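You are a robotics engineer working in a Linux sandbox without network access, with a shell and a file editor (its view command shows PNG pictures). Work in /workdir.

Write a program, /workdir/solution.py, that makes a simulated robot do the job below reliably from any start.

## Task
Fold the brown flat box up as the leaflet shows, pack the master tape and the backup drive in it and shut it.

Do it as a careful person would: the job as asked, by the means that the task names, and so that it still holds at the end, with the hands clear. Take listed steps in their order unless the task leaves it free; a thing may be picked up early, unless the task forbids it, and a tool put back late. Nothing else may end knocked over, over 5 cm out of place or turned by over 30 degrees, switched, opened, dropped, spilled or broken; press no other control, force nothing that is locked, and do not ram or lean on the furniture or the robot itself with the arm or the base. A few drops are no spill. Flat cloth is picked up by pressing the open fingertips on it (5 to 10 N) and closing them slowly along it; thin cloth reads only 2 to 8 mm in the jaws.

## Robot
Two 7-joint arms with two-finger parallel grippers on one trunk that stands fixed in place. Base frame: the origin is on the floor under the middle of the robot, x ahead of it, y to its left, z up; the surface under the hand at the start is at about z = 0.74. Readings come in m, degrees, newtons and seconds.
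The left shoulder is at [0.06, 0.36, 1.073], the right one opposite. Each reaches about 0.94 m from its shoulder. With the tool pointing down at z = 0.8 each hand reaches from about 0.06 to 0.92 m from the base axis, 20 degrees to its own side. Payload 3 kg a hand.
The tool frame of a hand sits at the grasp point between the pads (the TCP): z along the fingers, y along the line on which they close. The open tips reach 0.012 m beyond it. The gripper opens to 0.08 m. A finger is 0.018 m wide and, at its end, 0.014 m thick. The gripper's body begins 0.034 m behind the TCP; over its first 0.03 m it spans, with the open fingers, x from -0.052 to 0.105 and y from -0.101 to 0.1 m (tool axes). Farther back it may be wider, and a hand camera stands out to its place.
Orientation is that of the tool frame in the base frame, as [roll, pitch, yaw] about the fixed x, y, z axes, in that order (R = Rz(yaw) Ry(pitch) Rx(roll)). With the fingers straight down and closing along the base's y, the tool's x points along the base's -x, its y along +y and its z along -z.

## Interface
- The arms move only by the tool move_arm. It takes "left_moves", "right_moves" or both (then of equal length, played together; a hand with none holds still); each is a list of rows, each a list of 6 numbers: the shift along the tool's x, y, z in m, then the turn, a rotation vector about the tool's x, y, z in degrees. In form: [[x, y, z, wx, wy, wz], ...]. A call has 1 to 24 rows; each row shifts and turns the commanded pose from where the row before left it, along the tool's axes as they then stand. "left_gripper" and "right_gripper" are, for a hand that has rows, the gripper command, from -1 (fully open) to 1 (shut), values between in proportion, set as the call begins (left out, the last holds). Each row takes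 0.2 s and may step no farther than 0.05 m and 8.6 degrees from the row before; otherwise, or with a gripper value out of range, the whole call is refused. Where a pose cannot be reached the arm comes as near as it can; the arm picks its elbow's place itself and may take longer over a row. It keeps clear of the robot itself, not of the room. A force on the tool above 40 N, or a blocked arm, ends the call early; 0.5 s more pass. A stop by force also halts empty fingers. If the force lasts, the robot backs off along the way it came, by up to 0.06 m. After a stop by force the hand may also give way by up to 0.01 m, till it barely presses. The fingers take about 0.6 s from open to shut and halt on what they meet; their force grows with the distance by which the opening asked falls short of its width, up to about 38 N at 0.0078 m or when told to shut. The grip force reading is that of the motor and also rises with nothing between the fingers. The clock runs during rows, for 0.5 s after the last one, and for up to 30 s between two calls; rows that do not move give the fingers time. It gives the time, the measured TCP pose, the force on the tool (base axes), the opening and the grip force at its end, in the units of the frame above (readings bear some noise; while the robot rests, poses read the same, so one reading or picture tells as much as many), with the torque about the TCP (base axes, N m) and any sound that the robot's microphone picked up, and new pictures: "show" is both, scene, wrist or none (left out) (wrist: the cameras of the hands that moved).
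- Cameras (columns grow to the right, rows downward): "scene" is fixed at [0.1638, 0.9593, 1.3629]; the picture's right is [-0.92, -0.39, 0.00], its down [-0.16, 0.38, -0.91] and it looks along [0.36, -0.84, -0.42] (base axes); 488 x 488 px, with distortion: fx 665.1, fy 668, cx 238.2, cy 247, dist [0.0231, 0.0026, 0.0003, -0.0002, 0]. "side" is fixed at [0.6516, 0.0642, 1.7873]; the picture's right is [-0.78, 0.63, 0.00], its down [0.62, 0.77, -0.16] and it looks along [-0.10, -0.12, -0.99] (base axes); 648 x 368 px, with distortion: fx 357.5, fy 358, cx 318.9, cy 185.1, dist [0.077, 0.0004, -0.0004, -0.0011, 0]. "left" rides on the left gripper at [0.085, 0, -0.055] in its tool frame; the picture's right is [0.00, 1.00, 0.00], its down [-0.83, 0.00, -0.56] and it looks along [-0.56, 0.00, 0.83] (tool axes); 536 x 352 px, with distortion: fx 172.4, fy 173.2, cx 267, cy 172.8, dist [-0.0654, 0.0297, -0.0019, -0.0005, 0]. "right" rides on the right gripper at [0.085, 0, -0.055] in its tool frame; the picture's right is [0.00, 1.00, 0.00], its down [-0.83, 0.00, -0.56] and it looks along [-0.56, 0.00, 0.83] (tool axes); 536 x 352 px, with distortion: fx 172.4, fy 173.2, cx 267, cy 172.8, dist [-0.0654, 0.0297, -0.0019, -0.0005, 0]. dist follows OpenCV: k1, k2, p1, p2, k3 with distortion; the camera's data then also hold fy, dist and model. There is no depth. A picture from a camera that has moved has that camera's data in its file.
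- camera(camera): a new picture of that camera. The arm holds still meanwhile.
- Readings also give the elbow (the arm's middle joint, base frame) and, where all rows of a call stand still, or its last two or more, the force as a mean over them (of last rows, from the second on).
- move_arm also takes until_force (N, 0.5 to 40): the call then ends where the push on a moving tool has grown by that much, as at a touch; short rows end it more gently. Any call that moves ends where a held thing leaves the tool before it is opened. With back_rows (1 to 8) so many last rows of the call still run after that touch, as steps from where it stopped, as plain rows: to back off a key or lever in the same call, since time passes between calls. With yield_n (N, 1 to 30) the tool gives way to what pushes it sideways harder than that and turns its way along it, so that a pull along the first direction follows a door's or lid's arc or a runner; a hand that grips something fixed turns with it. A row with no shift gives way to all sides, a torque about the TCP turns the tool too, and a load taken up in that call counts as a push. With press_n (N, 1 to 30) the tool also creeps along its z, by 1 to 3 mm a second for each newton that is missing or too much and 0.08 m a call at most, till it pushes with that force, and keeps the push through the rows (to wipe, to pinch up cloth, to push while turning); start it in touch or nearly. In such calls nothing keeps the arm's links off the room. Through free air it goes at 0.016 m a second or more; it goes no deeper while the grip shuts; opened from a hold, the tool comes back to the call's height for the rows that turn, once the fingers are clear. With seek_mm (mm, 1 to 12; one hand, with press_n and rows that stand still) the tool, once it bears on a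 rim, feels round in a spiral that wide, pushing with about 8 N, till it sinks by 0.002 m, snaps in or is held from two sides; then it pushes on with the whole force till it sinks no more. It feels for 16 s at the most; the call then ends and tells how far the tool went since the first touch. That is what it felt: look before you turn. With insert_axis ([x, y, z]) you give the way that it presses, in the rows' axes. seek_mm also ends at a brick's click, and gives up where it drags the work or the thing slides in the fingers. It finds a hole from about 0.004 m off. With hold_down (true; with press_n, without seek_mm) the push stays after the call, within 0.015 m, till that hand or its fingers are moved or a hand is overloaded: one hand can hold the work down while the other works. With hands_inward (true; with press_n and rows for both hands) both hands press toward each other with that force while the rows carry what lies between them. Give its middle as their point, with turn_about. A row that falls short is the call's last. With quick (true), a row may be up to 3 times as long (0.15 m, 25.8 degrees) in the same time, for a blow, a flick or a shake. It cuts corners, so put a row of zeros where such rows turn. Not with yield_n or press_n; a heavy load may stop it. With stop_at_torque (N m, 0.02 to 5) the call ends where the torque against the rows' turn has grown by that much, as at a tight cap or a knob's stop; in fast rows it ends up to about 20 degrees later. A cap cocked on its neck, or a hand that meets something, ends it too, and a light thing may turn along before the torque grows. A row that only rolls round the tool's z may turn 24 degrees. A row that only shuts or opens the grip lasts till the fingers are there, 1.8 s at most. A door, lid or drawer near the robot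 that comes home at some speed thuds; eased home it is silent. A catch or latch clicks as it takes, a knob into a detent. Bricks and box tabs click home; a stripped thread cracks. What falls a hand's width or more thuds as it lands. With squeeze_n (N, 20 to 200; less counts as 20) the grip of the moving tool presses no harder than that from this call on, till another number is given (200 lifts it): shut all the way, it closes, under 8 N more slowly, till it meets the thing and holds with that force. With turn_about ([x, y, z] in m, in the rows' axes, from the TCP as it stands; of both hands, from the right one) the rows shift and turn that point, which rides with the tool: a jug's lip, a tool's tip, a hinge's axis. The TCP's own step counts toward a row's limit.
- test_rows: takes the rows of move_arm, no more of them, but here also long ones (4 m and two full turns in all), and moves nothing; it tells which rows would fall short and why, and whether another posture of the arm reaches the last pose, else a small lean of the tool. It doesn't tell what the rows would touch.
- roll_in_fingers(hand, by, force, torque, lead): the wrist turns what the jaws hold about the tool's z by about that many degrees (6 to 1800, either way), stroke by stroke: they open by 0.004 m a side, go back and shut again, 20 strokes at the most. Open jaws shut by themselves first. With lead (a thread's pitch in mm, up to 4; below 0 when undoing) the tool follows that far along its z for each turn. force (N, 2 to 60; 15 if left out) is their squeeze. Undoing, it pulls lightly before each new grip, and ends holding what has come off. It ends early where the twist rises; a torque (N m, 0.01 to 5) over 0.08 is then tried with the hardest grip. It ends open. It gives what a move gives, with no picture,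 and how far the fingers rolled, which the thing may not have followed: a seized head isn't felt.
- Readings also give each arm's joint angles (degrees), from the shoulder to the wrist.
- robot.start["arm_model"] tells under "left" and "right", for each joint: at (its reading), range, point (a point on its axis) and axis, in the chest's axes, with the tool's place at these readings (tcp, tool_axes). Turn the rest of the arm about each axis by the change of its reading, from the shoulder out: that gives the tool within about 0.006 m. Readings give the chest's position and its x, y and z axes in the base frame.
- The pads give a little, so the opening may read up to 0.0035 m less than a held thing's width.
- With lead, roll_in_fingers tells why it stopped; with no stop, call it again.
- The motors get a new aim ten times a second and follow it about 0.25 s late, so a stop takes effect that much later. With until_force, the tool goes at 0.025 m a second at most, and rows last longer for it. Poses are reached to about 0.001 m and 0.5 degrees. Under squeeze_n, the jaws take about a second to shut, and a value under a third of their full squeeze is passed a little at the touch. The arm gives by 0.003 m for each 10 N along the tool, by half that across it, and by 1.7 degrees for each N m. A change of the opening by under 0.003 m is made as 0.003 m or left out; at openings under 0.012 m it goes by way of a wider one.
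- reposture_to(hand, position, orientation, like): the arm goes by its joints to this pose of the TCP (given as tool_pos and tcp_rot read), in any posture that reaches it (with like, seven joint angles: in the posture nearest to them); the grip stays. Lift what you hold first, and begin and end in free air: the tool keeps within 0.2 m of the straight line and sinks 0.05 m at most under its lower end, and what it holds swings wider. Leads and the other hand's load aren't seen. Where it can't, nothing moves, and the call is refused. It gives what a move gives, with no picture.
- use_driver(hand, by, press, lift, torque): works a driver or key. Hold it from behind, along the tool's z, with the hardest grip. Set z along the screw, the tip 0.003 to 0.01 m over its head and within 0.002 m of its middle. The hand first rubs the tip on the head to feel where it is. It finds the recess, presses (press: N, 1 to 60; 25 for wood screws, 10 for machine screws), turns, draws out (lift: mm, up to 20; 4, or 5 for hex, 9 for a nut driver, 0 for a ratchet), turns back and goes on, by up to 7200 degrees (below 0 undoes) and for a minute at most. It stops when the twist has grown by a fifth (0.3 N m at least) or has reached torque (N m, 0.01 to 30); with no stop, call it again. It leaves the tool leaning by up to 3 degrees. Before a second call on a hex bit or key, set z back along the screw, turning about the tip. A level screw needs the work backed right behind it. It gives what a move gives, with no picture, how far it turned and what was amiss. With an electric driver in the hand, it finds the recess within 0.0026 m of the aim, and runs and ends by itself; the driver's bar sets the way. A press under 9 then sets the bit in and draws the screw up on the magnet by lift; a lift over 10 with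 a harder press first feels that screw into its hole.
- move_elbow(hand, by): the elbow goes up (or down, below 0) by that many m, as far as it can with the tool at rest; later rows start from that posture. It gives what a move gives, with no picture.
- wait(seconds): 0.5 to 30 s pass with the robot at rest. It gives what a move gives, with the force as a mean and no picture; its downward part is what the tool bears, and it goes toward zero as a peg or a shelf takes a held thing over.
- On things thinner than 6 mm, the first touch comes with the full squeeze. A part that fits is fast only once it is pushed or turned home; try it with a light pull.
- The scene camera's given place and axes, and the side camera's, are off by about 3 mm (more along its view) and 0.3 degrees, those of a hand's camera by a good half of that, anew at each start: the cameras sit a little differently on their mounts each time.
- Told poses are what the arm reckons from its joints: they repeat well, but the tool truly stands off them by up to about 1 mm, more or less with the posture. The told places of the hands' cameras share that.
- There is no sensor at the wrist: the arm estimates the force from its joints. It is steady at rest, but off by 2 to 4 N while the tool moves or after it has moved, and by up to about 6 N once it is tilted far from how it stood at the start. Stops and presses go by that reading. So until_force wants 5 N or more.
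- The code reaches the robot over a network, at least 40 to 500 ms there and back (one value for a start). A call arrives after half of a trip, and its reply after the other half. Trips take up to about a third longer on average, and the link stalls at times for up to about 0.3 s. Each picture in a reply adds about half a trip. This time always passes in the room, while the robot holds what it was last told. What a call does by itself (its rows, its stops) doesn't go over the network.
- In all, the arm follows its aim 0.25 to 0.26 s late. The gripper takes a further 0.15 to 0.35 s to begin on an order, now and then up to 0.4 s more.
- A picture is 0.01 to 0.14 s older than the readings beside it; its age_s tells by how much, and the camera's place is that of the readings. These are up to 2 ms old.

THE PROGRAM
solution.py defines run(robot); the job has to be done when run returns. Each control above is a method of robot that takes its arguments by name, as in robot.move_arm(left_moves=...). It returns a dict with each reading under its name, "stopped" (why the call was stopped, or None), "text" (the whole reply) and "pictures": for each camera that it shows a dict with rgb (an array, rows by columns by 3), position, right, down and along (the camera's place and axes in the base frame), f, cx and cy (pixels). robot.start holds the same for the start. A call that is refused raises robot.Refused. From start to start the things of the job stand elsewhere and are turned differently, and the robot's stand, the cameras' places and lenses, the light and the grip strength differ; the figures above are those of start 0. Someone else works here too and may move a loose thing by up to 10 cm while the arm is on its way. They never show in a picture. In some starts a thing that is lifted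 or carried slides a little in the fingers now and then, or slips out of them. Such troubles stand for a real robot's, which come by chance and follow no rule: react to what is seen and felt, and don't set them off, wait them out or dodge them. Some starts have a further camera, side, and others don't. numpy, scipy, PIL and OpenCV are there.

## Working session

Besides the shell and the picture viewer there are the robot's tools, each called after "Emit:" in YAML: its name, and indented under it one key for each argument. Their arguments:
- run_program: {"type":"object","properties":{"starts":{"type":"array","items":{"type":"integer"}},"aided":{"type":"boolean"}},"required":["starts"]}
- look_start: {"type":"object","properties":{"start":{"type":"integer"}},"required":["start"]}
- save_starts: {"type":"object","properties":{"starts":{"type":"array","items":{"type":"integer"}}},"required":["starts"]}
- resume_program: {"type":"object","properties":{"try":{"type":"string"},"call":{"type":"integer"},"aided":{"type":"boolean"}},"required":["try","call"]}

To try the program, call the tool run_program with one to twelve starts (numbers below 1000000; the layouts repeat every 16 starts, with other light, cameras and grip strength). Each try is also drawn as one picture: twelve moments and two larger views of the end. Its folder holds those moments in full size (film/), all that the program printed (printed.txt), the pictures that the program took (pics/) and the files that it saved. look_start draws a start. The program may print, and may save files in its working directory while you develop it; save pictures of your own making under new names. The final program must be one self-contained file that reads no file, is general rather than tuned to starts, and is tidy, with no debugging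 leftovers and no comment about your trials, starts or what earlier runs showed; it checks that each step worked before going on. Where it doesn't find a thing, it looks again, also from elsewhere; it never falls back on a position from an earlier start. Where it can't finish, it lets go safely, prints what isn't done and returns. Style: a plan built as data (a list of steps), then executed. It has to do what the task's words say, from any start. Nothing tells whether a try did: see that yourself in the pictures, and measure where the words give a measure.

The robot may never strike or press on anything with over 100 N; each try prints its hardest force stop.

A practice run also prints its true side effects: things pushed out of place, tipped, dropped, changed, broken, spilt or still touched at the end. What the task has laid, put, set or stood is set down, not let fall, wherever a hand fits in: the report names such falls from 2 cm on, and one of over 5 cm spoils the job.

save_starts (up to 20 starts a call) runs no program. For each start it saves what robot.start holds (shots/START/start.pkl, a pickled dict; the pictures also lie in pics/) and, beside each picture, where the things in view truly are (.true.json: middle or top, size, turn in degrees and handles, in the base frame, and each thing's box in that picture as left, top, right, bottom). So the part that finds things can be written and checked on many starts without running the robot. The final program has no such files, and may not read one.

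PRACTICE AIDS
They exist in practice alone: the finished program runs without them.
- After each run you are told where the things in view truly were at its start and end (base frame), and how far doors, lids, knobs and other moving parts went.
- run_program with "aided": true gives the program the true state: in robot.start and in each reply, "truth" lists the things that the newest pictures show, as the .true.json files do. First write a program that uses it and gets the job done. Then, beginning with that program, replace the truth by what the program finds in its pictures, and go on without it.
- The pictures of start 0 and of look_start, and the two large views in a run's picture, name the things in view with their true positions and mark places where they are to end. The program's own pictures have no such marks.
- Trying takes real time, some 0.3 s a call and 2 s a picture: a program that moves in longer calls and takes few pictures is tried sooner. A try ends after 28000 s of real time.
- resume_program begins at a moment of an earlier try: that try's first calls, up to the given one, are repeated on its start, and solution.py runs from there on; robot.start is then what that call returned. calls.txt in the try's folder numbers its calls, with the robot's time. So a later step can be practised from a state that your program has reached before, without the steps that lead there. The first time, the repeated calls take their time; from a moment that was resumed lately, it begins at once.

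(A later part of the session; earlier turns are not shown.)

```bash
cd /workdir/src; cat 5_job.py
```

```text
# ----------------------------------------------------------------------------------- the workplace

SURE = 0.5  # the share of its edges that a view has to bear out for a thing to count as found
SURVEY = [{LEFT: stance((350, 230, 370), 180), RIGHT: stance((350, -230, 370), 180)},
          {LEFT: stance((620, 240, 340), 90), RIGHT: stance((620, -200, 340), 270)},
          {LEFT: stance((520, 330, 340), 140), RIGHT: stance((450, -380, 340), 230)},
          {LEFT: stance((700, 150, 340), 30), RIGHT: stance((700, -150, 340), 330)}]
HOME = {LEFT: stance((480, 340, ALOFT), 90), RIGHT: stance((480, -340, ALOFT), 270)}
OVERVIEW = {LEFT: stance((-10, 35, 170), 180), RIGHT: stance((10, 35, 170), 0)}  # in the box's frame
PIVOT = (0, 57, 0)  # the middle of the blank
WORK_YAWS = range(-115, -54, 5)


class Job:
    """The two hands, the things and what is known of them."""

    def __init__(self, robot):
        self.link = Link(robot)
        self.hands = {name: Hand(self.link, name) for name in (LEFT, RIGHT)}
        self.box, self.goods = new_box(), {name: new_goods(name) for name in GOODS}
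        self.room, self.lane, self.carrier = None, False, None

    def lid_hulls(self):
        """The back wall and the lid, if they stand high."""
        hulls = list(itertools.compress(self.box.hulls(self.box.state), self.box.hanging_on(['back wall'])))
        return hulls if max(hull[:, 2].max() for hull in hulls) > 70 else []

    def in_box(self, thing):
        x, y, _ = self.box.frame.local(Pose(thing.frame.origin, np.eye(3))).p
        return self.box.state['left side'] > 45 and abs(x) < 80 and abs(y) < 70

    # Getting about

    def rise(self, hand, height=HOVER):
        if hand.aim.p[2] < height - 2:
            hand.move(raised(hand.aim, height))

    def travel(self, hand, pose):
        """Take the hand to a pose in free air, high enough to clear what lies on the way."""
        if np.linalg.norm(hand.aim.p - pose.p) < 25 and np.trace(hand.aim.axes.T @ pose.axes) > 2.98:
            return hand.move(pose) if np.linalg.norm(hand.aim.p - pose.p) > 3 else None
        tight = not self.room or self.lid_hulls()
        tight = tight or self.room.read(self.room.tall, np.linspace(hand.aim.p, pose.p, 12)).min() < 170
        height = ALOFT if tight else HOVER
        self.rise(hand, height)
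        hand.fly(raised(pose, max(pose.p[2], height)), self.room.wall if self.room else -650)
        if hand.aim.p[2] > pose.p[2] + 1:
            hand.move(pose)

    def go_home(self, name):
        self.travel(self.hands[name], HOME[name])

    def stage(self, poses):
        """Bring these hands to these poses in the box's frame, and a hand that has none out of the way."""
        poses = {name: self.box.frame(pose) for name, pose in poses.items()}
        for name in self.hands:
            rival = OTHER[name]
            way = np.linspace(self.hands[rival].aim.p, poses[rival].p, 12) if rival in poses else np.inf
            if name not in poses or np.linalg.norm(np.atleast_2d(way - self.hands[name].aim.p)[:, :2], axis=1).min() < 185:
                self.go_home(name)
        for name, pose in poses.items():
            self.travel(self.hands[name], pose)
        return [self.hands[name] for name in poses]

    def let_go(self):
        """Put down what is carried, open the jaws and draw both hands back."""
        for hand in self.hands.values():
            hand.aim = hand.pose
            with suppress(Trouble):
                if self.carrier is hand:
                    hand.touch(hand.aim.p[2])
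            with suppress(Trouble):
                if hand.aim.p[2] < HOVER - 10:
                    hand.shift(UP * 4, step=2, jaws=hand.opening + 12, squeeze_n=200)
                    hand.shift(-hand.aim.axes[:, 2] * 50, step=10)
        self.carrier = None
        for name, hand in self.hands.items():
            try:
                self.go_home(name)
            except Trouble:
                with suppress(Trouble):
                    hand.shift(vec(0, -120 * SIDE[name], 0), step=20)
                    self.go_home(name)

    # Looking

    def believe(self, thing, views, creases=None, radius=120, turn=24):
        """Take over what the views show of a thing, if they show it well."""
        inside = thing is not self.box and self.in_box(thing)
        thing.state['z'] = 3 * inside
        state, share = recognise(thing, views, creases, radius, turn, CARD if inside else TABLE)
        if share > SURE:
            thing.state = state
        return share > SURE

    def survey(self, things, creases=None, rounds=1):
        """Look at the table from high up, from more and more places, until these things are found."""
        views = []
        for count, poses in enumerate(SURVEY, 1):
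            for name, pose in poses.items():
                self.travel(self.hands[name], pose)
            views += [hand.view() for hand in self.hands.values()]
            if count >= rounds and all(self.believe(t, views, creases, 900, 180) for t in things):
                return views
            if count > rounds:
                views = views[2:]
        raise Trouble('not found: ' + ', '.join(thing.name for thing in things))

    def look(self, *hands, creases=None):
        """Find the box, and the angles of these creases, from where the hands are, or else from high up."""
        if not self.believe(self.box, [hand.view() for hand in hands], creases):
            self.survey([self.box], creases)
            return False
        return True

    def inspect(self, hand, creases=None):
        """Look down on the whole box, to see how these creases have come out."""
        hand.open(0)
        self.look(*self.stage({hand.name: OVERVIEW[hand.name]}), creases=creases)

    def approach(self, poses):
        """Stage the hands, and look until the box is seen to be where they expect it."""
        for _ in range(4):
            before, hands = self.box.place, self.stage(poses)
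            if self.look(hands[0]) and np.linalg.norm((self.box.place - before) * (1, 1, 3)) < 25:
                return (self.box.frame, *hands)
        raise Trouble('the box does not stay where it is')

    # Finding room

    def best_place(self, needs, near):
        """The place that has room for the first of these needs, and for as many of the next as may be."""
        places = np.r_[[near], self.room.places(WORK_YAWS)]
        margins = np.array([self.room.margins(n, places).min(1) for n in needs[:6]])
        if margins[0, 0] > min(0, margins[0].max() - 8) and abs(wrap(near[2] + 85)) < 36:
            return near
        lasting = np.clip(np.minimum.accumulate(margins[:, 1:]), -10, 20)
        way = np.linalg.norm(places[1:, :2] - near[:2], axis=1) + 3 * abs(places[1:, 2] + 90)
        return places[1:][(3 * np.minimum(margins[0, 1:], 15) + lasting.sum(0) / 2 - way / 30).argmax()]

    def make_room(self, needs):
        """Slide the box to where there is room for the work ahead."""
        loose = [thing for thing in self.goods.values() if not self.in_box(thing)]
        self.room.mind(low=footprint([thing.hulls(thing.state)[0] for thing in loose], 15))
        for _ in range(8):
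            goal = self.best_place(needs, self.box.place)
            if np.array_equal(goal, self.box.place):
                return
            self.slide(goal)
        raise Trouble('the box does not get to a place with room')

    def route(self, goal):
        """The box's way to the goal. To turn the flat blank takes room for two hands beside it."""
        sense = np.sign(wrap(goal[2] - self.box.place[2]))
        hands = [(LEFT, stance(post, -90)) for _, post in couple(sense)] if not self.walls() else []
        needs = Needs(hands, outline(self.box, self.box.state), [(0, 10), (0, 90)])
        return self.room.route(needs, self.box.place, goal, PIVOT, (1, 1, 1, 0))

    def walls(self):
        return [name for name in self.hands if self.box.state[f'{name} side'] > 45]

    def slide(self, goal):
        """Take the box to the goal by a side wall. The flat blank is taken over one leg of its way."""
        there, turning, onward = legs = self.route(goal)
        if self.walls():
            hand = self.drag(without_halts(legs), [(name, wall_grip(self.box, name)) for name in self.walls()])
        elif np.linalg.norm(there[-1] - there[0]) < 10 and abs(turning[-1, 2] - turning[0, 2]) > 4:
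            hand = self.turn_blank(turning)
        else:
            way = there if np.linalg.norm(there[-1] - there[0]) >= 10 else onward * (1, 1, 0) + UP * there[0, 2]
            grips = [(name, stance((0, 40, 3), facing)) for facing in (-90, 90) for name in self.hands]
            hand = self.drag(way, grips)
        self.rise(hand)
        self.inspect(hand)

    def drag(self, way, grips):
        """Move the box with a wall in the jaws, or with the fingertips pressed on its base."""
        name, grip = max(grips, key=lambda g: min(self.room.margins(Needs([g]), way).min(), 30) - g[1].axes[1, 0])
        frame, hand = self.approach({name: raised(grip, HOVER)})
        if np.linalg.norm(self.box.place[:2] - way[0, :2]) > 20:
            return hand
        if self.walls():
            clamp(hand, frame(grip))
            hand.go(*[Frame(*place)(grip) for place in way], step=15, turn=4)
            hand.open(44)
        else:
            land(hand, frame(grip), 80, 10)
            hand.go(raised(Frame(*way[-1])(grip), hand.aim.p[2]), step=8, press_n=10)
        self.box.state.update(zip(('x', 'y', 'yaw'), way[-1]))
        return hand

    def turn_blank(self, turning):
        """Two fingers push on opposite edges of the flat blank, as far round as the arms can follow."""
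        sense, start = np.sign(turning[-1, 2] - turning[0, 2]), self.box.frame
        centre, angles = start.origin + start.axes @ PIVOT, np.arange(0, abs(turning[-1, 2] - turning[0, 2]) + 8, 6)[:24]
        options = []
        for names in ((LEFT, RIGHT), (RIGHT, LEFT)):
            paths = {name: centre + rotation(np.outer(angles, sense * UP)) @ start.axes @ np.subtract(post, PIVOT)
                     for name, (_, post) in zip(names, couple(sense))}
            good = paths[LEFT][:, 1] - paths[RIGHT][:, 1] > -60
            for name, path in paths.items():
                good &= self.room.margins(Needs([(name, Pose(UP * 13, HOME[name].axes))]), path * (1, 1, 0))[:, 3] > -15
            options.append((np.append(good, False).argmin(), paths))
        count, paths = max(options, key=lambda option: option[0])
        if count < 3:
            raise Trouble('the blank cannot be reached from two sides')
        poses = {name: [stance(point, 180 + 90 * SIDE[name]) for point in path[:count]] for name, path in paths.items()}
        before = self.box.place
        hands = self.approach({name: start.local(raised(way[0], HOVER)) for name, way in poses.items()})[1:]
        if np.linalg.norm(self.box.place - before) > 8:
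            return hands[0]
        for hand, (spot, _) in zip(hands, couple(sense)):
            feel(hand, stance(start.origin + start.axes @ spot, 180 + 90 * SIDE[hand.name]), 0)
            hand.move(raised(hand.aim, 25), raised(poses[hand.name][0], 25), poses[hand.name][0])
        try:
            rows = {hand.name: hand.rows(poses[hand.name][1:]) for hand in hands}
            self.hands[LEFT].send(rows[LEFT], right_moves=rows[RIGHT])
        finally:
            for hand in hands:
                hand.aim = hand.pose
        x, y, _ = centre - rotation(UP * sense * angles[count - 1]) @ start.axes @ PIVOT
        self.box.state.update(x=x, y=y, yaw=before[2] + sense * (angles[count - 1] - 4))
        self.rise(hands[1])
        return hands[0]


def couple(sense):
    """For each of two fingers that turn the blank this way: a spot on the card and its place beside it."""
    return [((-108 * sense, -60, 3), (-152 * sense, -75, 0.8)), ((95 * sense, 190, 3), (139 * sense, 190, 0.8))]


def wall_grip(box, name):
    """A grip on a side wall that keeps the hand clear of the front wall or else of the lid."""
    return side_grip(SIDE[name], -38, 30, 25) if box.state['front wall'] > 80 else side_grip(SIDE[name], 42)


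def side_grip(side, y, lean=22, height=17):
    """The jaws astride a side wall, the wrist leaning towards the nearer end of the box."""
    return stance((86.5 * side, y, height), 90 * np.sign(y), (0, lean * np.sign(y)))


def clamp(hand, pose):
    hand.open(44)
    hand.move(raised(pose, max(hand.aim.p[2], pose.p[2])), pose)
    if not 0.8 < hand.grasp(200) < 7:
        raise Trouble(f'the {hand.name} hand has no wall in its jaws')


def land(hand, pose, opening, force):
    """Put the fingertips down at a pose and lean on them."""
    hand.open(opening)
    hand.move(raised(pose, hand.aim.p[2]), raised(pose, pose.p[2] + 8))
    hand.touch()
    hand.bear(force)


def feel(hand, pose, opening):
    """Touch the blank, to learn at what height the hand's arm reckons the table to be."""
    land(hand, pose, opening, 12)
    hand.correct(UP * (hand.pose.p[2] - pose.p[2] + 0.3))
```

```bash
cd /workdir/src; cat 6_act.py
```

```text
# ----------------------------------------------------------------------------------------- actions

class Action:
    """Something to do. It names the poses that take the most room and the angles that it is to leave."""
    stances = ()    # pairs of a hand and a pose in the box's frame
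    feet = ()       # points of the box's frame that need the table under them
    goal = {}       # crease: (least, most)
    finished = False

    def done(self, job):
        if self.goal:
            return all(least <= job.box.state[name] <= most for name, (least, most) in self.goal.items())
        return self.finished


class Survey(Action):
    """Find the blank, the goods, the table's edge and everything that has to be kept clear of."""

    def run(self, job):
        things = [job.box, *job.goods.values()]
        for hand in job.hands.values():
            hand.open(80)
            job.rise(hand, ALOFT + 40)
        for thing in things:
            thing.state.update(x=550, y=0)
        views = job.survey(things, rounds=2)
        shoulders = {name: hand.arm.points[0] for name, hand in job.hands.items()}
        job.room = Room(views, job.box, job.goods.values(), shoulders)
        self.finished = True


class FeelTable(Action):
    """Let a hand learn the table's height where the box is going to be folded."""

    def __init__(self, hand):
        self.hand, self.grip = hand, stance((0, 0, 3), -90)
        self.stances, self.feet = [(hand, self.grip)], [(0, 0)]

    def run(self, job):
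        frame, hand = job.approach({self.hand: raised(self.grip, HOVER)})
        feel(hand, frame(self.grip), 80)
        job.rise(hand)
        self.finished = True


class Calibrate(Action):
    """Each hand sees the flat blank from two opposite sides.

    That tells how its camera sits on its mount, and how far the two arms' reckonings are apart.
    """
    poses = [stance((0, -20, 150), -90), stance((0, 110, 150), 90)]
    stances = list(itertools.product((LEFT, RIGHT), poses))

    def run(self, job):
        box, everything, places = job.box, job.box.hanging_on(['base']), []
        for name, hand in job.hands.items():
            views = [job.approach({name: pose})[1].view() for pose in self.poses]
            hand.lens.mount = np.zeros(6)
            state = fit(box, box.state, views, {'x': 10, 'y': 10, 'yaw': 5}, everything, (8, 5, 3, 2), lens=hand.lens)
            if any(support(box, state, [view], everything) @ (1, -SURE) < 0 for view in views):
                hand.lens.mount = np.zeros(6)
                raise Trouble('the views of the blank do not agree')
            box.state = state
            places.append(box.frame.origin)
        self.finished = np.linalg.norm(places[0] - places[1]) < 8
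        if self.finished:
            job.hands[LEFT].correct(places[0] - places[1])


class Crease(Action):
    """Fold a panel far beyond its angle with the shut fingers, so that it springs back to about that.

    The fingers work at `along` on the crease and go round to the angle `peak`, where they press with
    `press`. The other hand holds the blank at `hold`.
    """
    leaves = {}     # the angles at which other creases end up
    firmness = 11   # the least push on the edge of a panel that is to be lifted
    rising = ((18, 0), (36, 0), (54, 0))    # the panel's angle and the hand's lean while it is lifted

    def __init__(self, hand, name, along, goal, hold, peak, press=0, depth=None):
        self.hand, self.name, self.along, self.goal = hand, name, along, {name: goal}
        self.hold, self.peak, self.press, panel = hold, peak, press, PANELS[name]
        self.facing, self.out, self.hinge = panel.out, heading(panel.out), panel.hinge
        self.depth = depth or (np.array(panel.outline) @ self.out[:2]).max() - self.hinge
        self.view = self.toe(self.depth + 6, HOVER - 12)
        self.stances = [(hand, self.toe(self.depth + 6, 7)), (hand, self.arc(peak)), (OTHER[hand], hold)]
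        self.feet = [self.toe(self.depth - 25, 0).p[:2], hold.p[:2]]

    def toe(self, beyond, z, lean=15):
        point = self.out * (self.hinge + beyond) + abs(heading(self.facing + 90)) * self.along + UP * z
        return stance(point, self.facing, self.out * lean, TOE)

    def arc(self, angle):
        """The fingers behind the panel, and from 140 degrees on on top of its edge."""
        radius = self.depth - np.interp(angle, (100, 125, 140), (9, 6, 0))
        return self.toe(radius * cos(angle) + 1.5 * sin(angle) - np.interp(angle, (125, 140), (0, 6)),
                        1.5 + radius * sin(angle) - 1.5 * cos(angle), np.interp(angle, (100, 150), (15, 0)))

    def lift(self, frame, hand):
        """Nothing gets under a flat panel: push on its edge and take it up by friction, before it creeps off."""
        radius, further = self.depth - 6, 0
        for _ in range(4):
            hand.move(frame(self.toe(self.depth + 7, 30, 0)), frame(self.toe(self.depth + 7, 0.5, 0)))
            for _ in range(2):
                hand.go(*[frame(self.toe(radius - further, z, 0)) for z in (0.5, -4)], step=6)
                push = hand.reading('force') @ frame.axes @ self.out
                if push > self.firmness:
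                    break
                further += min((self.firmness + 3 - push) / 2, 4) * (further < 8)
            hand.go(*[frame(self.toe(radius * cos(a) + 1.5 * sin(a) - further, radius * sin(a), lean))
                      for a, lean in self.rising])
            push = hand.reading('force') @ frame.axes @ self.out
            hand.go(frame(self.toe(self.depth + 8, 44, 0)), step=15)
            if push > 5:
                return

    def fold(self, frame, hand):
        depth, clear = self.depth, min(75, 0.56 * self.peak - 18)
        hand.move(frame(self.toe(depth + 7, 30, 8)), frame(self.toe(depth + 7, 4, 8)))
        path = [self.toe(depth - 4, 4, 8), self.toe(0.73 * depth, 0.68 * depth - 8)]
        path += [self.arc(angle) for angle in [*np.arange(50, self.peak - 5, 15), self.peak]]
        hand.go(*map(frame, path), step=7)
        if self.press:
            hand.stay(10, press_n=self.press)
        path = [self.arc(angle) for angle in [*np.arange(self.peak - 15, clear, -15), clear]]
        hand.go(*map(frame, path + [self.toe(depth * cos(clear) + 8, depth + 14)]), step=8)

    def run(self, job):
        frame, hand, holder = job.approach({self.hand: self.view, OTHER[self.hand]: raised(self.hold, HOVER)})
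        hand.open(0)
        land(holder, frame(self.hold), 80, 27)
        if job.box.state[self.name] < 14:
            self.lift(frame, hand)
        self.fold(frame, hand)
        hand.move(frame(self.view))
        job.rise(holder)
        job.box.state.update(self.leaves)
        job.inspect(hand, {self.name: (0, 125)})


def holding(x, y, facing):
    """The open fingertips on the flat blank, the wrist leaning towards `facing`."""
    return stance((x, y, 3), facing, heading(facing) * 12, HEEL)


class FoldSide(Crease):
    """Fold up a side wall. On the way down its ears meet the blank, and stay bent back."""

    def __init__(self, hand):
        hold = holding(-58 * SIDE[hand], 22, 90 + 90 * SIDE[hand])
        super().__init__(hand, f'{hand} side', -25, (76, 106), hold, 158, 26)
        self.leaves = {f'{hand} {end} ear': -39 for end in ('front', 'back')}


class TurnEar(Action):
    """Swing an ear into the box, beyond square, while the other hand holds the opposite wall."""

    def __init__(self, hand, end):
        self.name, self.hand, self.side, self.end = f'{hand} {end} ear', hand, SIDE[hand], -1 if end == 'front' else 1
        self.goal = {self.name: (72, 110)}
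        self.grip = side_grip(-self.side, -42 * self.end)
        self.view = stance((60 * self.side, 135 * self.end, HOVER), 90 * self.end)
        self.stances = [(hand, self.push(-50, 10)), (hand, self.push(168)), (hand, self.view), (OTHER[hand], self.grip)]
        self.feet = [(0, 10)]

    def push(self, angle, gap=0, z=24):
        radius, back = 34 - 2 * self.end, 1.5 + 14.5 * abs(cos(angle)) + 9 * abs(sin(angle)) + gap
        x, y = 86.5 - radius * sin(angle) + back * cos(angle), 73 + radius * cos(angle) + back * sin(angle)
        return stance((x * self.side, y * self.end, z), 90 * self.end, (0, 10 * self.end))

    def run(self, job):
        frame, hand, holder = job.approach({self.hand: self.view, OTHER[self.hand]: raised(self.grip, HOVER)})
        hand.open(0)
        clamp(holder, frame(self.grip))
        hand.move(frame(self.push(-50, 10, 80)), frame(self.push(-50, 10)))
        hand.go(*[frame(self.push(angle)) for angle in (-50, -25, 0, 22, 45, 68, 90, 112, 135, 168)], step=8)
        hand.go(*[frame(self.push(angle)) for angle in (135, 112, 90, 75)], frame(self.push(75, z=75)), step=12)
        hand.move(frame(self.view))
        holder.open(44)
        job.rise(holder)
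        job.inspect(hand, {self.name: (0, 130)})


FRONT_VIEW = stance((45, -125, HOVER), 0)


class BendInnerWall(Crease):
    """Crease the inner wall. Bearing on its edge for longer keeps the wall's narrow top on the table."""
    rising = ((18, 0), (36, 0), (54, -7), (68, -14), (80, -20))
    firmness, leaves = 14, {'wall top': 9}

    def __init__(self):
        super().__init__(RIGHT, 'inner wall', 0, (66, 110), holding(-9, 115, 180), 170)


class RaiseFront(Crease):
    """Raise the front wall half way, with the inner wall on it, so that the jaws can straddle the two."""

    def __init__(self):
        super().__init__(RIGHT, 'front wall', 0, (28, 70), holding(-9, 115, 180), 88, depth=51)


class LockFront(Action):
    """Pinch the inner wall down over the ears and press the wall's top until the tabs click home."""
    goal = {'front wall': (84, 95), 'wall top': (75, 100)}
    feet = [(-50, -80), (45, -73)]
    hold, thumb = stance((-40, 97, 3), 180), stance((-50, -73, 52), 180, (-15, 0))

    def __init__(self):
        self.stances = [(RIGHT, self.finger(-130, 15, 36)), (RIGHT, self.wall(86, 45)), (LEFT, self.hold),
                        (LEFT, self.thumb)]

    @staticmethod
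    def finger(y, z, lean, opening=62):
        """The right hand with the tip of its outer finger at this place."""
        return stance((45, y, z), 0, (0, -lean), (0, opening / 2, 12))

    def wall(self, angle, lean, opening=62, radius=33):
        return self.finger(-76.5 - radius * cos(angle) - 1.5 * sin(angle),
                           1.5 + radius * sin(angle) - 1.5 * cos(angle), lean, opening)

    def pinch(self, frame, hand):
        """The outer finger raises the front wall; the inner one sweeps the inner wall down towards it."""
        hand.move(frame(self.finger(-130, HOVER - 30, 36)), frame(self.finger(-130, 15, 36)))
        path = [self.finger(-103, 16, 36)] + [self.wall(*a) for a in ((55, 38), (70, 41), (87, 45))]
        hand.go(*map(frame, path), step=7)
        for lean, opening, radius in ((45, 54, 34), (43, 47, 35), (38, 40, 35), (20, 34, 32), (6, 27, 27),
                                      (0, 20, 22), (0, 13, 17)):
            with suppress(Slipped):
                hand.go(frame(self.wall(87, lean, opening, radius)), step=2.5, turn=4, jaws=opening)
        with suppress(Slipped):
            hand.go(frame(stance((45, -73, 19), 0)), step=3, jaws=0, squeeze_n=20)
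        hand.stay(4)

    def run(self, job):
        frame, hand, holder = job.approach({RIGHT: FRONT_VIEW, LEFT: raised(self.hold, HOVER)})
        hand.open(62)
        land(holder, frame(self.hold), 80, 27)
        self.pinch(frame, hand)
        job.rise(holder, 110)
        holder.move(frame(raised(self.thumb, 110)), jaws=0)
        land(holder, frame(self.thumb), 0, 30)
        clicks = job.link.clicks
        hand.stay(4, 14)
        hand.go(frame(stance((45, -73, 12), 0)), step=3)
        for force in (32, 34, 35, 35, 35):  # the squeeze brings the tabs over their slots; they sink as it eases
            holder.bear(force)
            hand.stay(5, 0, squeeze_n=200)
            hand.stay(4, 14)
            if job.link.clicks >= clicks + 2:
                break
        holder.move(frame(raised(self.thumb, 90)), frame(stance((-150, 0, HOVER), 180)))
        hand.stay(4, 30)
        hand.move(raised(hand.aim, 90), frame(FRONT_VIEW))
        job.box.state.update({'front wall': 89, 'wall top': 88, 'inner wall': 92})
        job.inspect(hand, {'front wall': (45, 90)})
        if job.box.state['front wall'] < 84:
            job.box.state['wall top'] = 35


def on_lid(wall, lid, along, off):
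    """The y and z of a point that lies `along` the lid and `off` its inner face, at these two angles."""
    slope = wall + lid
    return (76.5 + 43 * cos(wall) + along * cos(slope) - off * sin(slope),
            1.5 + 43 * sin(wall) + along * sin(slope) + off * cos(slope))


LID_VIEW = stance((-150, 60, 260), 180)


class RaiseLid(Action):
    """Take the lid by its left wing and swing the back wall upright. Both spring back half way."""
    goal = {'back wall': (30, 65), 'lid': (10, 50)}
    feet = [(0, 10), (0, 190)]
    grip = side_grip(1, -38, 30, 25)

    def __init__(self):
        self.stances = [(LEFT, self.wing(0, 0)), (LEFT, self.wing(88, 17)), (RIGHT, self.grip)]

    @staticmethod
    def wing(wall, lid):
        return stance((-80.5, *on_lid(wall, lid, 70, 20)), 90, (0, -0.48 * (wall + lid)), (0, 0, 0))

    def run(self, job):
        now = job.box.state['back wall'], job.box.state['lid']
        waiting = Pose(self.wing(*now).p - self.wing(*now).axes[:, 2] * 110, self.wing(*now).axes)
        frame, hand, holder = job.approach({LEFT: waiting, RIGHT: raised(self.grip, HOVER)})
        hand.open(36)
        clamp(holder, frame(self.grip))
        hand.move(frame(waiting), frame(self.wing(*now)))
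        if not 0.8 < hand.grasp(20) < 7:
            raise Trouble('the wing is not in the jaws')
        path = [a for a in ((2, 10), (5, 22), (10, 35), (18, 45), (30, 47)) if sum(a) > sum(now)]
        path += [(45, 45), (58, 38), (70, 30), (80, 23), (88, 17), (75, 29), (60, 44), (45, 60), (46, 48), (47, 38)]
        hand.go(*[frame(self.wing(*a)) for a in path], step=12)
        job.box.state.update({'back wall': 42, 'lid': 26})
        hand.open(36)
        hand.shift(-hand.aim.axes[:, 2] * 60 - frame.axes[:, 0] * 8, step=15)
        hand.shift(-frame.axes[:, 0] * 60)
        holder.open(44)
        job.rise(holder)
        job.stage({LEFT: LID_VIEW})
        job.look(hand, creases={'back wall': (25, 55), 'lid': (10, 45)})


class Carry(Action):
    """Take one of the goods somewhere, with the hand on whose side it lies."""
    hand = LEFT

    def __init__(self, name):
        self.name, self.size = name, GOODS[name]

    def needs(self, thing, grip):
        return Needs([(self.hand, grip)], outline(thing, {}))

    def take(self, job):
        """Grasp the thing across its width, where the fingers have most room; gives the grip."""
        thing, width = job.goods[self.name], self.size.width
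        if not job.in_box(thing):
            self.hand = LEFT if thing.place[1] > min(job.box.place[1], 0) - 60 else RIGHT
        hand = job.hands[self.hand]
        others = [other.hulls(other.state)[0] for other in job.goods.values() if other is not thing]
        job.room.mind(low=footprint(others), tall=footprint(job.lid_hulls()))
        job.go_home(OTHER[self.hand])
        for _ in range(4):
            before = thing.place
            grips = [stance((x, 0, 4), facing) for facing in (0, 180) for x in (0, -10, 10, -18, 18)]
            grip = max(grips, key=lambda g: np.minimum(job.room.margins(Needs([(self.hand, g)]), thing.place[None]),
                                                       (0, 20, 0, 40)).sum() - abs(g.p[0]) / 3)
            job.travel(hand, thing.frame(raised(grip, HOVER)))
            hand.open(80)
            if not job.believe(thing, [hand.view()], turn=30):
                job.survey([thing])
            elif np.linalg.norm((thing.place - before) * (1, 1, 1)) < 12:
                break
        else:
            raise Trouble(f'the {self.name} does not stay where it is')
        hand.open(width + (7 if job.in_box(thing) else 14))
        hand.move(thing.frame(raised(grip, HOVER)), thing.frame(raised(grip, grip.p[2] + 24)))
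        if hand.go(thing.frame(grip), step=4, until_force=7) and hand.pose.p[2] > grip.p[2] + 7:
            raise Trouble(f'a finger came down on something beside the {self.name}')
        if abs(hand.grasp(30) - width) > 4:
            raise Trouble(f'the {self.name} is not in the jaws')
        job.carrier = hand
        return grip

    def bring(self, job, grip, goal, floor):
        """Carry the thing low over the table, or just over the box's wall, and set it down on `floor`."""
        thing, hand = job.goods[self.name], job.hands[self.hand]
        way = without_halts(job.room.route(self.needs(thing, grip), thing.place, goal, care=(0.1, 1, 1, 1)))
        walled = job.box.state['left side'] > 45
        heights = np.interp(np.linalg.norm(way[:, :2] - job.box.place[:2], axis=1), (190, 230), (LOW + 24 * walled, LOW))
        poses = [Frame(*place, height)(grip) for place, height in zip(way, heights)]
        try:
            hand.move(*poses, raised(poses[-1], floor + grip.p[2] + 8), step=25, turn=6)
        finally:
            job.carrier = hand if hand.opening > self.size.width - 6 else None
            thing.state.update(zip(('x', 'y', 'yaw'), min(way, key=lambda p: np.linalg.norm(p[:2] - hand.pose.p[:2]))))
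        if not job.carrier:
            raise Trouble(f'the {self.name} slipped out')
        hand.shift(-UP * 11, step=3, until_force=6)
        hand.stay(4, self.size.width + 7, squeeze_n=200)
        job.carrier = None

    def check(self, job):
        thing, hand = job.goods[self.name], job.hands[self.hand]
        job.rise(hand)
        hand.open(80)
        if not job.believe(thing, [hand.view()], radius=40):
            job.survey([thing])


class Clear(Carry):
    """Move one of the goods out of the lane in which the box is going to be folded."""

    def done(self, job):
        thing = job.goods[self.name]
        return not (job.lane & footprint(thing.hulls(thing.state))).any()

    def run(self, job):
        thing, grip = job.goods[self.name], self.take(job)
        others = [other.hulls(other.state)[0] for other in job.goods.values() if other is not thing]
        job.room.mind(low=footprint(others, 10) | job.lane)
        places = job.room.places(range(0, 360, 30))
        places = places[(places[:, 1] - job.box.place[1]) * SIDE[self.hand] < 0]
        ring = outline(thing, {})
        margins = job.room.margins(Needs([(self.hand, grip)], ring, ring), places).min(1)
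        way = np.linalg.norm(places[:, :2] - thing.place[:2], axis=1)
        goal = places[(np.minimum(margins, 20) - way / 50 - 4 * abs(cos(places[:, 2]))).argmax()]
        job.room.mind(low=footprint(others))
        self.bring(job, grip, goal, 0)
        self.check(job)


class Pack(Carry):
    """Lay one of the goods on the base at `x`; then push it on to `rest` to make room for the other."""
    feet = [(-75, -60), (75, -60), (0, 60)]

    def __init__(self, name, x, rest):
        super().__init__(name)
        self.x, self.rest = x, rest
        self.stances = [(LEFT, stance((x, 0, 7), -90))]

    def done(self, job):
        thing = job.goods[self.name]
        corners = (thing.hulls(thing.state)[0] - job.box.frame.origin) @ job.box.frame.axes
        return (abs(corners[:, :2] - (0, 2)) < (77, 63)).all() and abs(corners[:, 0].mean() - self.rest) < 7

    def run(self, job):
        job.approach({LEFT: LID_VIEW})
        grip = self.take(job)
        thing, hand, frame = job.goods[self.name], job.hands[self.hand], job.box.frame
        facing = tool_angles(grip.axes, 90)[0]
        self.bring(job, grip, vec(*frame(stance((self.x, 0, 0), 0)).p[:2], job.box.state['yaw'] - 90 - facing), 3)
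        if self.rest != self.x:
            start, end = (x + self.size.width / 2 + 14.5 for x in (self.x + 6, self.rest))
            job.rise(hand, 75)
            hand.open(0)
            hand.move(frame(stance((start, 0, 63), -90)), frame(stance((start, 0, 8), -90)))
            hand.go(*[frame(stance((x, 0, 8), -90)) for x in (end, end + 6)], step=5)
            thing.state.update(zip('xy', frame(stance((self.rest, 0, 0), 0)).p))
        self.check(job)


class Shut(Action):
    """Push the back wall up and the lid over, tuck the flap in behind the front wall and press the lid home.

    The left fingers stand behind the back wall and the hand's body bows over onto the lid. The right
    fingers stop the box from sliding, and then tuck the flap.
    """
    goal = {'back wall': (85, 95), 'lid': (86, 96)}
    feet = [(-75, -60), (75, -60), (0, 60)]

    def __init__(self):
        self.stances = [(LEFT, self.behind(42, 10, 28, 85)), (LEFT, self.behind(90, 41, -27)),
                        (RIGHT, self.before(-110, 80)), (RIGHT, self.before(-90, 30))]

    @staticmethod
    def behind(wall, reach, lean, gap=0):
        y, z = on_lid(wall, 0, 0, 0)
        return stance((0, y + 2 + gap, z), 90, (0, lean), (-9, 0, 12 - reach))

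    @staticmethod
    def before(y, z):
        return stance((0, y, z), -90, (0, -38), TOE)

    def run(self, job):
        job.approach({LEFT: LID_VIEW})
        wall, lid = job.box.state['back wall'], job.box.state['lid']
        gap = max(25, on_lid(wall, lid, 143, 0)[0] - on_lid(wall, 0, 0, 0)[0] + 35)
        start = self.behind(wall, 10, 28, gap)
        frame, stop, hand = job.approach({RIGHT: raised(self.before(-110, 80), HOVER), LEFT: raised(start, 240)})
        stop.open(60)
        hand.open(0)
        stop.move(frame(self.before(-90, 80)), frame(self.before(-90, 30)))
        stop.go(frame(self.before(-78.5, 30)), step=4)
        hand.move(frame(raised(start, 240)), frame(start), step=25)
        hand.go(frame(self.behind(wall, 10, 28, 10)), step=15)
        path = ((wall + 5, 10, 28), (58, 10, 26), (70, 12, 20), (85, 15, 5, -1), (90, 20, 0, -2), (90, 32, -15, -3))
        hand.go(*[frame(self.behind(*a)) for a in path if a[0] > wall], step=5, turn=3)
        stop.go(frame(self.before(-96, 30)), frame(self.before(-96, 72)), step=10)
        stop.go(*[frame(self.before(*a)) for a in ((-82, 72), (-76, 67.5), (-69, 63.5), (-62.5, 62.5))], step=3)
        hand.go(frame(self.behind(90, 35.5, -19.5, -3)), step=2, turn=1)
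        stop.go(frame(self.before(-85, 66)), frame(self.before(-110, 80)), step=6)
        hand.go(frame(self.behind(90, 40.5, -26.3, -3)), step=2, turn=1.5)
        hand.go(*[frame(self.behind(*a)) for a in ((90, 35, -19, -3), (90, 30, -12, 6), (90, 20, 0, 30))], step=4)
        job.box.state.update({'back wall': 90, 'lid': 90, 'flap': 88})
        job.stage({LEFT: LID_VIEW})
        job.look(hand, creases={'back wall': (45, 90), 'lid': (30, 90)})
```

```bash
cd /workdir/src; cat 7_plan.py dev.py; cat ../L
```

```text
# ---------------------------------------------------------------------------------------- the plan

# A step is tried up to `tries` times. If it `follows` on the step before, that one is done again
# whenever its result has been lost.
Step = namedtuple('Step', 'title action follows tries', defaults=(False, 4))


class MarkLane(Action):
    """Mark the strip of the table that the folding will take, and the blank's way there."""

    def __init__(self, plan):
        self.plan = plan

    def run(self, job):
        job.room.mind()
        goal = job.best_place(needs_of([s for s in self.plan if s.action.stances]), job.box.place)
        way = without_halts(job.route(goal))
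        states = [{**job.box.state, 'x': x, 'y': y, 'yaw': yaw} for x, y, yaw in way]
        job.lane = footprint([np.concatenate(job.box.hulls(state)) for state in states], 30)
        job.lane |= abs(GRID[..., 1] - goal[1]) < 200
        self.finished = True


def make_plan():
    plan = [Step('look over the table', Survey())]
    plan += [Step('choose where to fold', MarkLane(plan))]
    plan += [Step(f'move the {name} out of the way', Clear(name), tries=5) for name in GOODS]
    plan += [Step(f'feel the table with the {hand} hand', FeelTable(hand)) for hand in (RIGHT, LEFT)]
    plan += [Step('calibrate the cameras', Calibrate())]
    plan += [Step(f'fold up the {hand} side', FoldSide(hand)) for hand in SIDE]
    plan += [Step(f'turn in the {hand} {end} ear', TurnEar(hand, end)) for hand in (RIGHT, LEFT) for end in ('front', 'back')]
    plan += [Step('crease the inner wall', BendInnerWall()),
             Step('raise the front wall', RaiseFront()),
             Step('lock the inner wall in its slots', LockFront())]
    plan += [Step(f'fold up the {hand} wing',
                  Crease(hand, f'{hand} wing', 195, (85, 106), holding(-55 * side, 195, 90 + 90 * side), 165, 14))
             for hand, side in SIDE.items()]
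    plan += [Step('fold up the flap', Crease(LEFT, 'flap', -30, (48, 72), holding(0, 105, -90), 118)),
             Step('raise the back wall', RaiseLid()),
             Step('pack the master tape', Pack('master tape', -26, -44), tries=5),
             Step('pack the backup drive', Pack('backup drive', 31, 31), tries=5),
             Step('shut the lid', Shut())]
    return plan


def needs_of(steps, box=new_box()):
    """The room that each of these steps takes, with the box as the steps before it leave it."""
    angles, needs = dict(box.state), []
    for step in steps:
        needs.append(Needs(step.action.stances, outline(box, angles), step.action.feet))
        angles.update({name: min(least + 8, most) for name, (least, most) in step.action.goal.items()})
    return needs


def execute(job, plan):
    """Do the steps in their order, each until it is seen to have worked; gives those that are left."""
    tries, index = Counter(), 0
    while index < len(plan):
        step = plan[index]
        if step.action.done(job):
            index += 1
            continue
        if step.follows and not plan[index - 1].action.done(job):
            index -= 1
            continue
        if tries[index] == step.tries:
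            break
        tries[index] += 1
        print(step.title)
        try:
            if step.action.stances:
                job.make_room(needs_of([s for s in plan[index:] if s.action.stances], job.box))
            step.action.run(job)
        except Trouble as trouble:
            print(f'  {trouble}')
            job.let_go()
            with suppress(Trouble):
                if job.room:
                    job.survey([job.box], {name: (0, 110) for name in step.action.goal})
    return plan[index:]


def run(robot):
    job, left = Job(robot), make_plan()
    try:
        left = execute(job, left)
    finally:
        job.let_go()
        print('not done: ' + '; '.join(step.title for step in left) if left else 'the box is packed and shut')

# ======================================================================== practice hooks
import pickle, time, traceback
np.set_printoptions(precision=1, suppress=True, linewidth=220)
LOG = open('log.txt', 'w'); D = type('D', (), dict(n=0, truth={}, job=None, looks=[], t0=time.time()))
def log(*a): print(D.n, *a, file=LOG, flush=True)
_print = print
def print(*a, **k):
    if 'file' in k: return _print(*a, **k)
    log('##', *[str(x)[:90] for x in a], '[%.0fs]' % D.job.link.last['time_s'] if D.job else ''); _print(str(a[0])[:80]) if str(a[0]).startswith(('not done', 'the box is', '  ')) else None
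ABBR = {'right side':'RS','left side':'LS','right back ear':'RBE','left back ear':'LBE','right front ear':'RFE','left front ear':'LFE','back wall':'BW','lid':'LID','flap':'LF','right wing':'RW','left wing':'LW','front wall':'FW','wall top':'WT','inner wall':'IW'}
def truth_of(ts):
    o = {}
    for t in ts:
        n = t['name']
        if n == 'brown flat box' or n in GOODS:
            o.setdefault('box' if n[1] == 'r' else n, {}).update(x=t['centre'][0]*1000, y=t['centre'][1]*1000, yaw=t['yaw'], tilt=t['tilt'], cz=t['centre'][2]*1000)
        elif 'now' in t:
            k = n[15:].replace('lid wing', 'wing').replace('lid flap', 'flap')
            if k in ABBR: o.setdefault('box', {})[k] = t['now']
    return o
_call = Link.call
def call(self, control, **kw):
    D.n += 1
    try: r = _call(self, control, **kw)
    except Trouble as e: log('  REFUSED', str(e)[:200]); raise
    if control == 'camera':
        for k, v in truth_of(r.get('truth', [])).items(): D.truth.setdefault(k, {}).update(v)
    if r.get('stopped') and 'until_force' not in kw: log('  STOP', r['stopped'][8:150])
    for l in r['text'].split('\n'):
        if 'heard' in l: log('  SND', l[:80])
    if control == 'move_arm' and ('short' in r['text'] or 'reach' in r['text']): log('  TXT', [l for l in r['text'].split('\n') if 'short' in l or 'reach' in l][0][:200])
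    if control == 'reposture_to' and VERBOSE: log('  fly', kw['hand'], vec(*kw['position'])*1000, vec(*r[kw['hand']+'_joint angles']).round(), vec(*r[kw['hand']+'_elbow'])*1000)
    if control == 'move_arm':
        y = r['right_elbow'][1]*1000
        if D.job and D.job.room and y < D.job.room.wall+95: log('  ELBOW', y)
    return r
Link.call = call
_init = Job.__init__
def init(self, robot):
    if 'arm_model' not in robot.start: robot.start['arm_model'] = AM['arm_model']
    _init(self, robot); D.job = self
Job.__init__ = init
_rec = recognise
def recognise(thing, views, creases=None, radius=120, turn=24, ground=TABLE):
    t0 = time.time(); s, q = _rec(thing, views, creases, radius, turn, ground); T = dict(D.truth.get(thing.name, {})); o = []
    if 'x' in T:
        dy = wrap(s['yaw']-T['yaw']) if thing.name == 'box' else wrap(2*(s['yaw']-T['yaw']))/2
        o += ['err', vec(s['x']-T['x'], s['y']-T['y'], dy), 't%g' % T['tilt'] if T['tilt'] else '']
    o += ['%s %.0f/%.0f' % (ABBR[k], s[k], T.get(k, -99)) for k in ABBR if k in s and (k in (creases or {}) or abs(s[k]-T.get(k, s[k])) > 7)]
    log('  see', thing.name[:6], len(views), vec(s['x'], s['y'], wrap(s['yaw'])).round(), 'q%.2f' % q, *o, '%.1fs' % (time.time()-t0) if time.time()-t0 > 4 else '')
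    if SAVE:
        pickle.dump(dict(n=D.n, name=thing.name, state=dict(thing.state), creases=creases, radius=radius, turn=turn, ground=ground, truth=T, got=s, q=q,
                         views=[(v.raw, v.lens.mount.copy(), v.lens.table_colour) for v in views]), open('look_%04d_%s.pkl' % (D.n, thing.name[:3]), 'wb'))
    if CHEAT and 'x' in T and len(views) == 1:
        s = {**s, **{k: v for k, v in T.items() if k in s and k != 'yaw'}, 'yaw': s['yaw']-dy}; q = 1
    return s, q
_vinit = View.__init__
def vinit(self, picture, lens, tool, opening):
    _vinit(self, picture, lens, tool, opening)
    self.raw = ({**picture, 'rgb': cv2.imencode('.png', np.asarray(picture['rgb']))[1]}, tuple(tool), opening)
View.__init__ = vinit
_best = Job.best_place
def best_place(self, needs, near):
    g = _best(self, needs, near)
    if not np.array_equal(g, near): log('  place', near, self.room.margins(needs[0], near[None])[0], '->', g, self.room.margins(needs[0], g[None])[0], vec(*[self.room.margin(n, g) for n in needs[1:6]]).round())
    return g
Job.best_place = best_place
def st(h, tag='', at=TIP):
    p = D.job.box.frame.local(h.pose); log('  ', tag, h.name[0], p.p+p.axes@at, 'F', D.job.box.frame.axes.T@h.reading('force'), 'w%.1f' % h.opening)
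def peek(h, tag='', keys=None):
    h.link.call('camera', camera=h.name); T = D.truth['box']
    log('  peek', tag, '%d %d %g' % (T['x'], T['y'], T['yaw']), *['%s=%.0f' % (ABBR[k], T[k]) for k in ABBR if k in T and (ABBR[k] in keys if keys else abs(T[k]) > .5)])
def snapshot(job, index):
    pickle.dump(dict(n=D.n, index=index, box=job.box.state, goods={k: t.state for k, t in job.goods.items()}, offset={k: h.offset for k, h in job.hands.items()}, lane=np.packbits(job.lane) if job.lane is not False else None,
                     room=job.room and dict(edge=job.room.edge, wall=job.room.wall, shoulders=job.room.shoulders, fixed_low=np.packbits(job.room.fixed_low), fixed_tall=np.packbits(job.room.fixed_tall)),
                     lens={k: (h.lens.mount, h.lens.table_colour) for k, h in job.hands.items()}, aim={k: tuple(h.aim) for k, h in job.hands.items()}, AM=job.link.robot.start.get('arm_model')), open('snap_%04d.pkl' % D.n, 'wb'))
def restore(job, S):
    un = lambda b: np.unpackbits(b)[:GRID[..., 0].size].reshape(GRID.shape[:2]) > 0
    job.box.state = S['box']; D.n = S['n']
    for k, s in S['goods'].items(): job.goods[k].state = s
    if S['lane'] is not None: job.lane = un(S['lane'])
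    job.room = Room.__new__(Room); job.room.__dict__.update(S['room']); job.room.fixed_low = un(S['room']['fixed_low']); job.room.fixed_tall = un(S['room']['fixed_tall']); job.room.mind()
    for k, h in job.hands.items(): h.lens.mount, h.lens.table_colour = S['lens'][k]; h.aim = Pose(*S['aim'][k]); h.offset = S['offset'][k]
class Halt(BaseException): pass
def run(robot):
    global AM
    S = pickle.loads(RESUME) if RESUME else None
    if S: AM = {'arm_model': S['AM']}
    job, plan = Job(robot), make_plan(); first = 0
    if S: restore(job, S); first = S['index']
    for i, s in enumerate(plan):
        def wrapd(s=s, i=i, f=s.action.run):
            def g(job):
                if i > LAST: raise Halt
                snapshot(job, i); f(job); log('  ->', s.title, 'OK' if s.action.done(job) else 'NOT OK')
                if i == 0: log('  room edge %.0f wall %.0f' % (job.room.edge, job.room.wall))
                if isinstance(s.action, Calibrate): log('  mount', *[np.r_[h.lens.mount*(1, 1, 1, 10, 10, 10), h.offset] for h in job.hands.values()])
            return g
        s.action.run = wrapd()
        if i < first: s.action.done = lambda job: True
    if NOFIX:
        def lg(self): raise Halt
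        Job.let_go = lg
    try:
        left = execute(job, plan[:LAST+1]); snapshot(job, LAST+1-len(left))
        if LAST >= len(plan)-1 or left: job.let_go()
        print('not done: '+left[0].title if left else 'the box is done')
    except Halt: log('halt')
    except Exception: log(traceback.format_exc()[-700:]); _print('crash')
    log('real %.0fs' % (time.time()-D.t0))
#!/bin/bash
# L [from-call] : newest log(s)
r=$(ls runs | tail -1 | cut -c1-3); for d in runs/${R:-$r}_start${S:-*}; do echo "== $d"; awk -v a=${1:-0} '$1+0>=a || $1 !~ /^[0-9]+$/' $d/log.txt | sed 's/  */ /g; s/\[ /[/g; s/\. / /g; s/\.\]/]/g' | cut -c1-${W:-170} | grep -E "${G:-.}"; done
```

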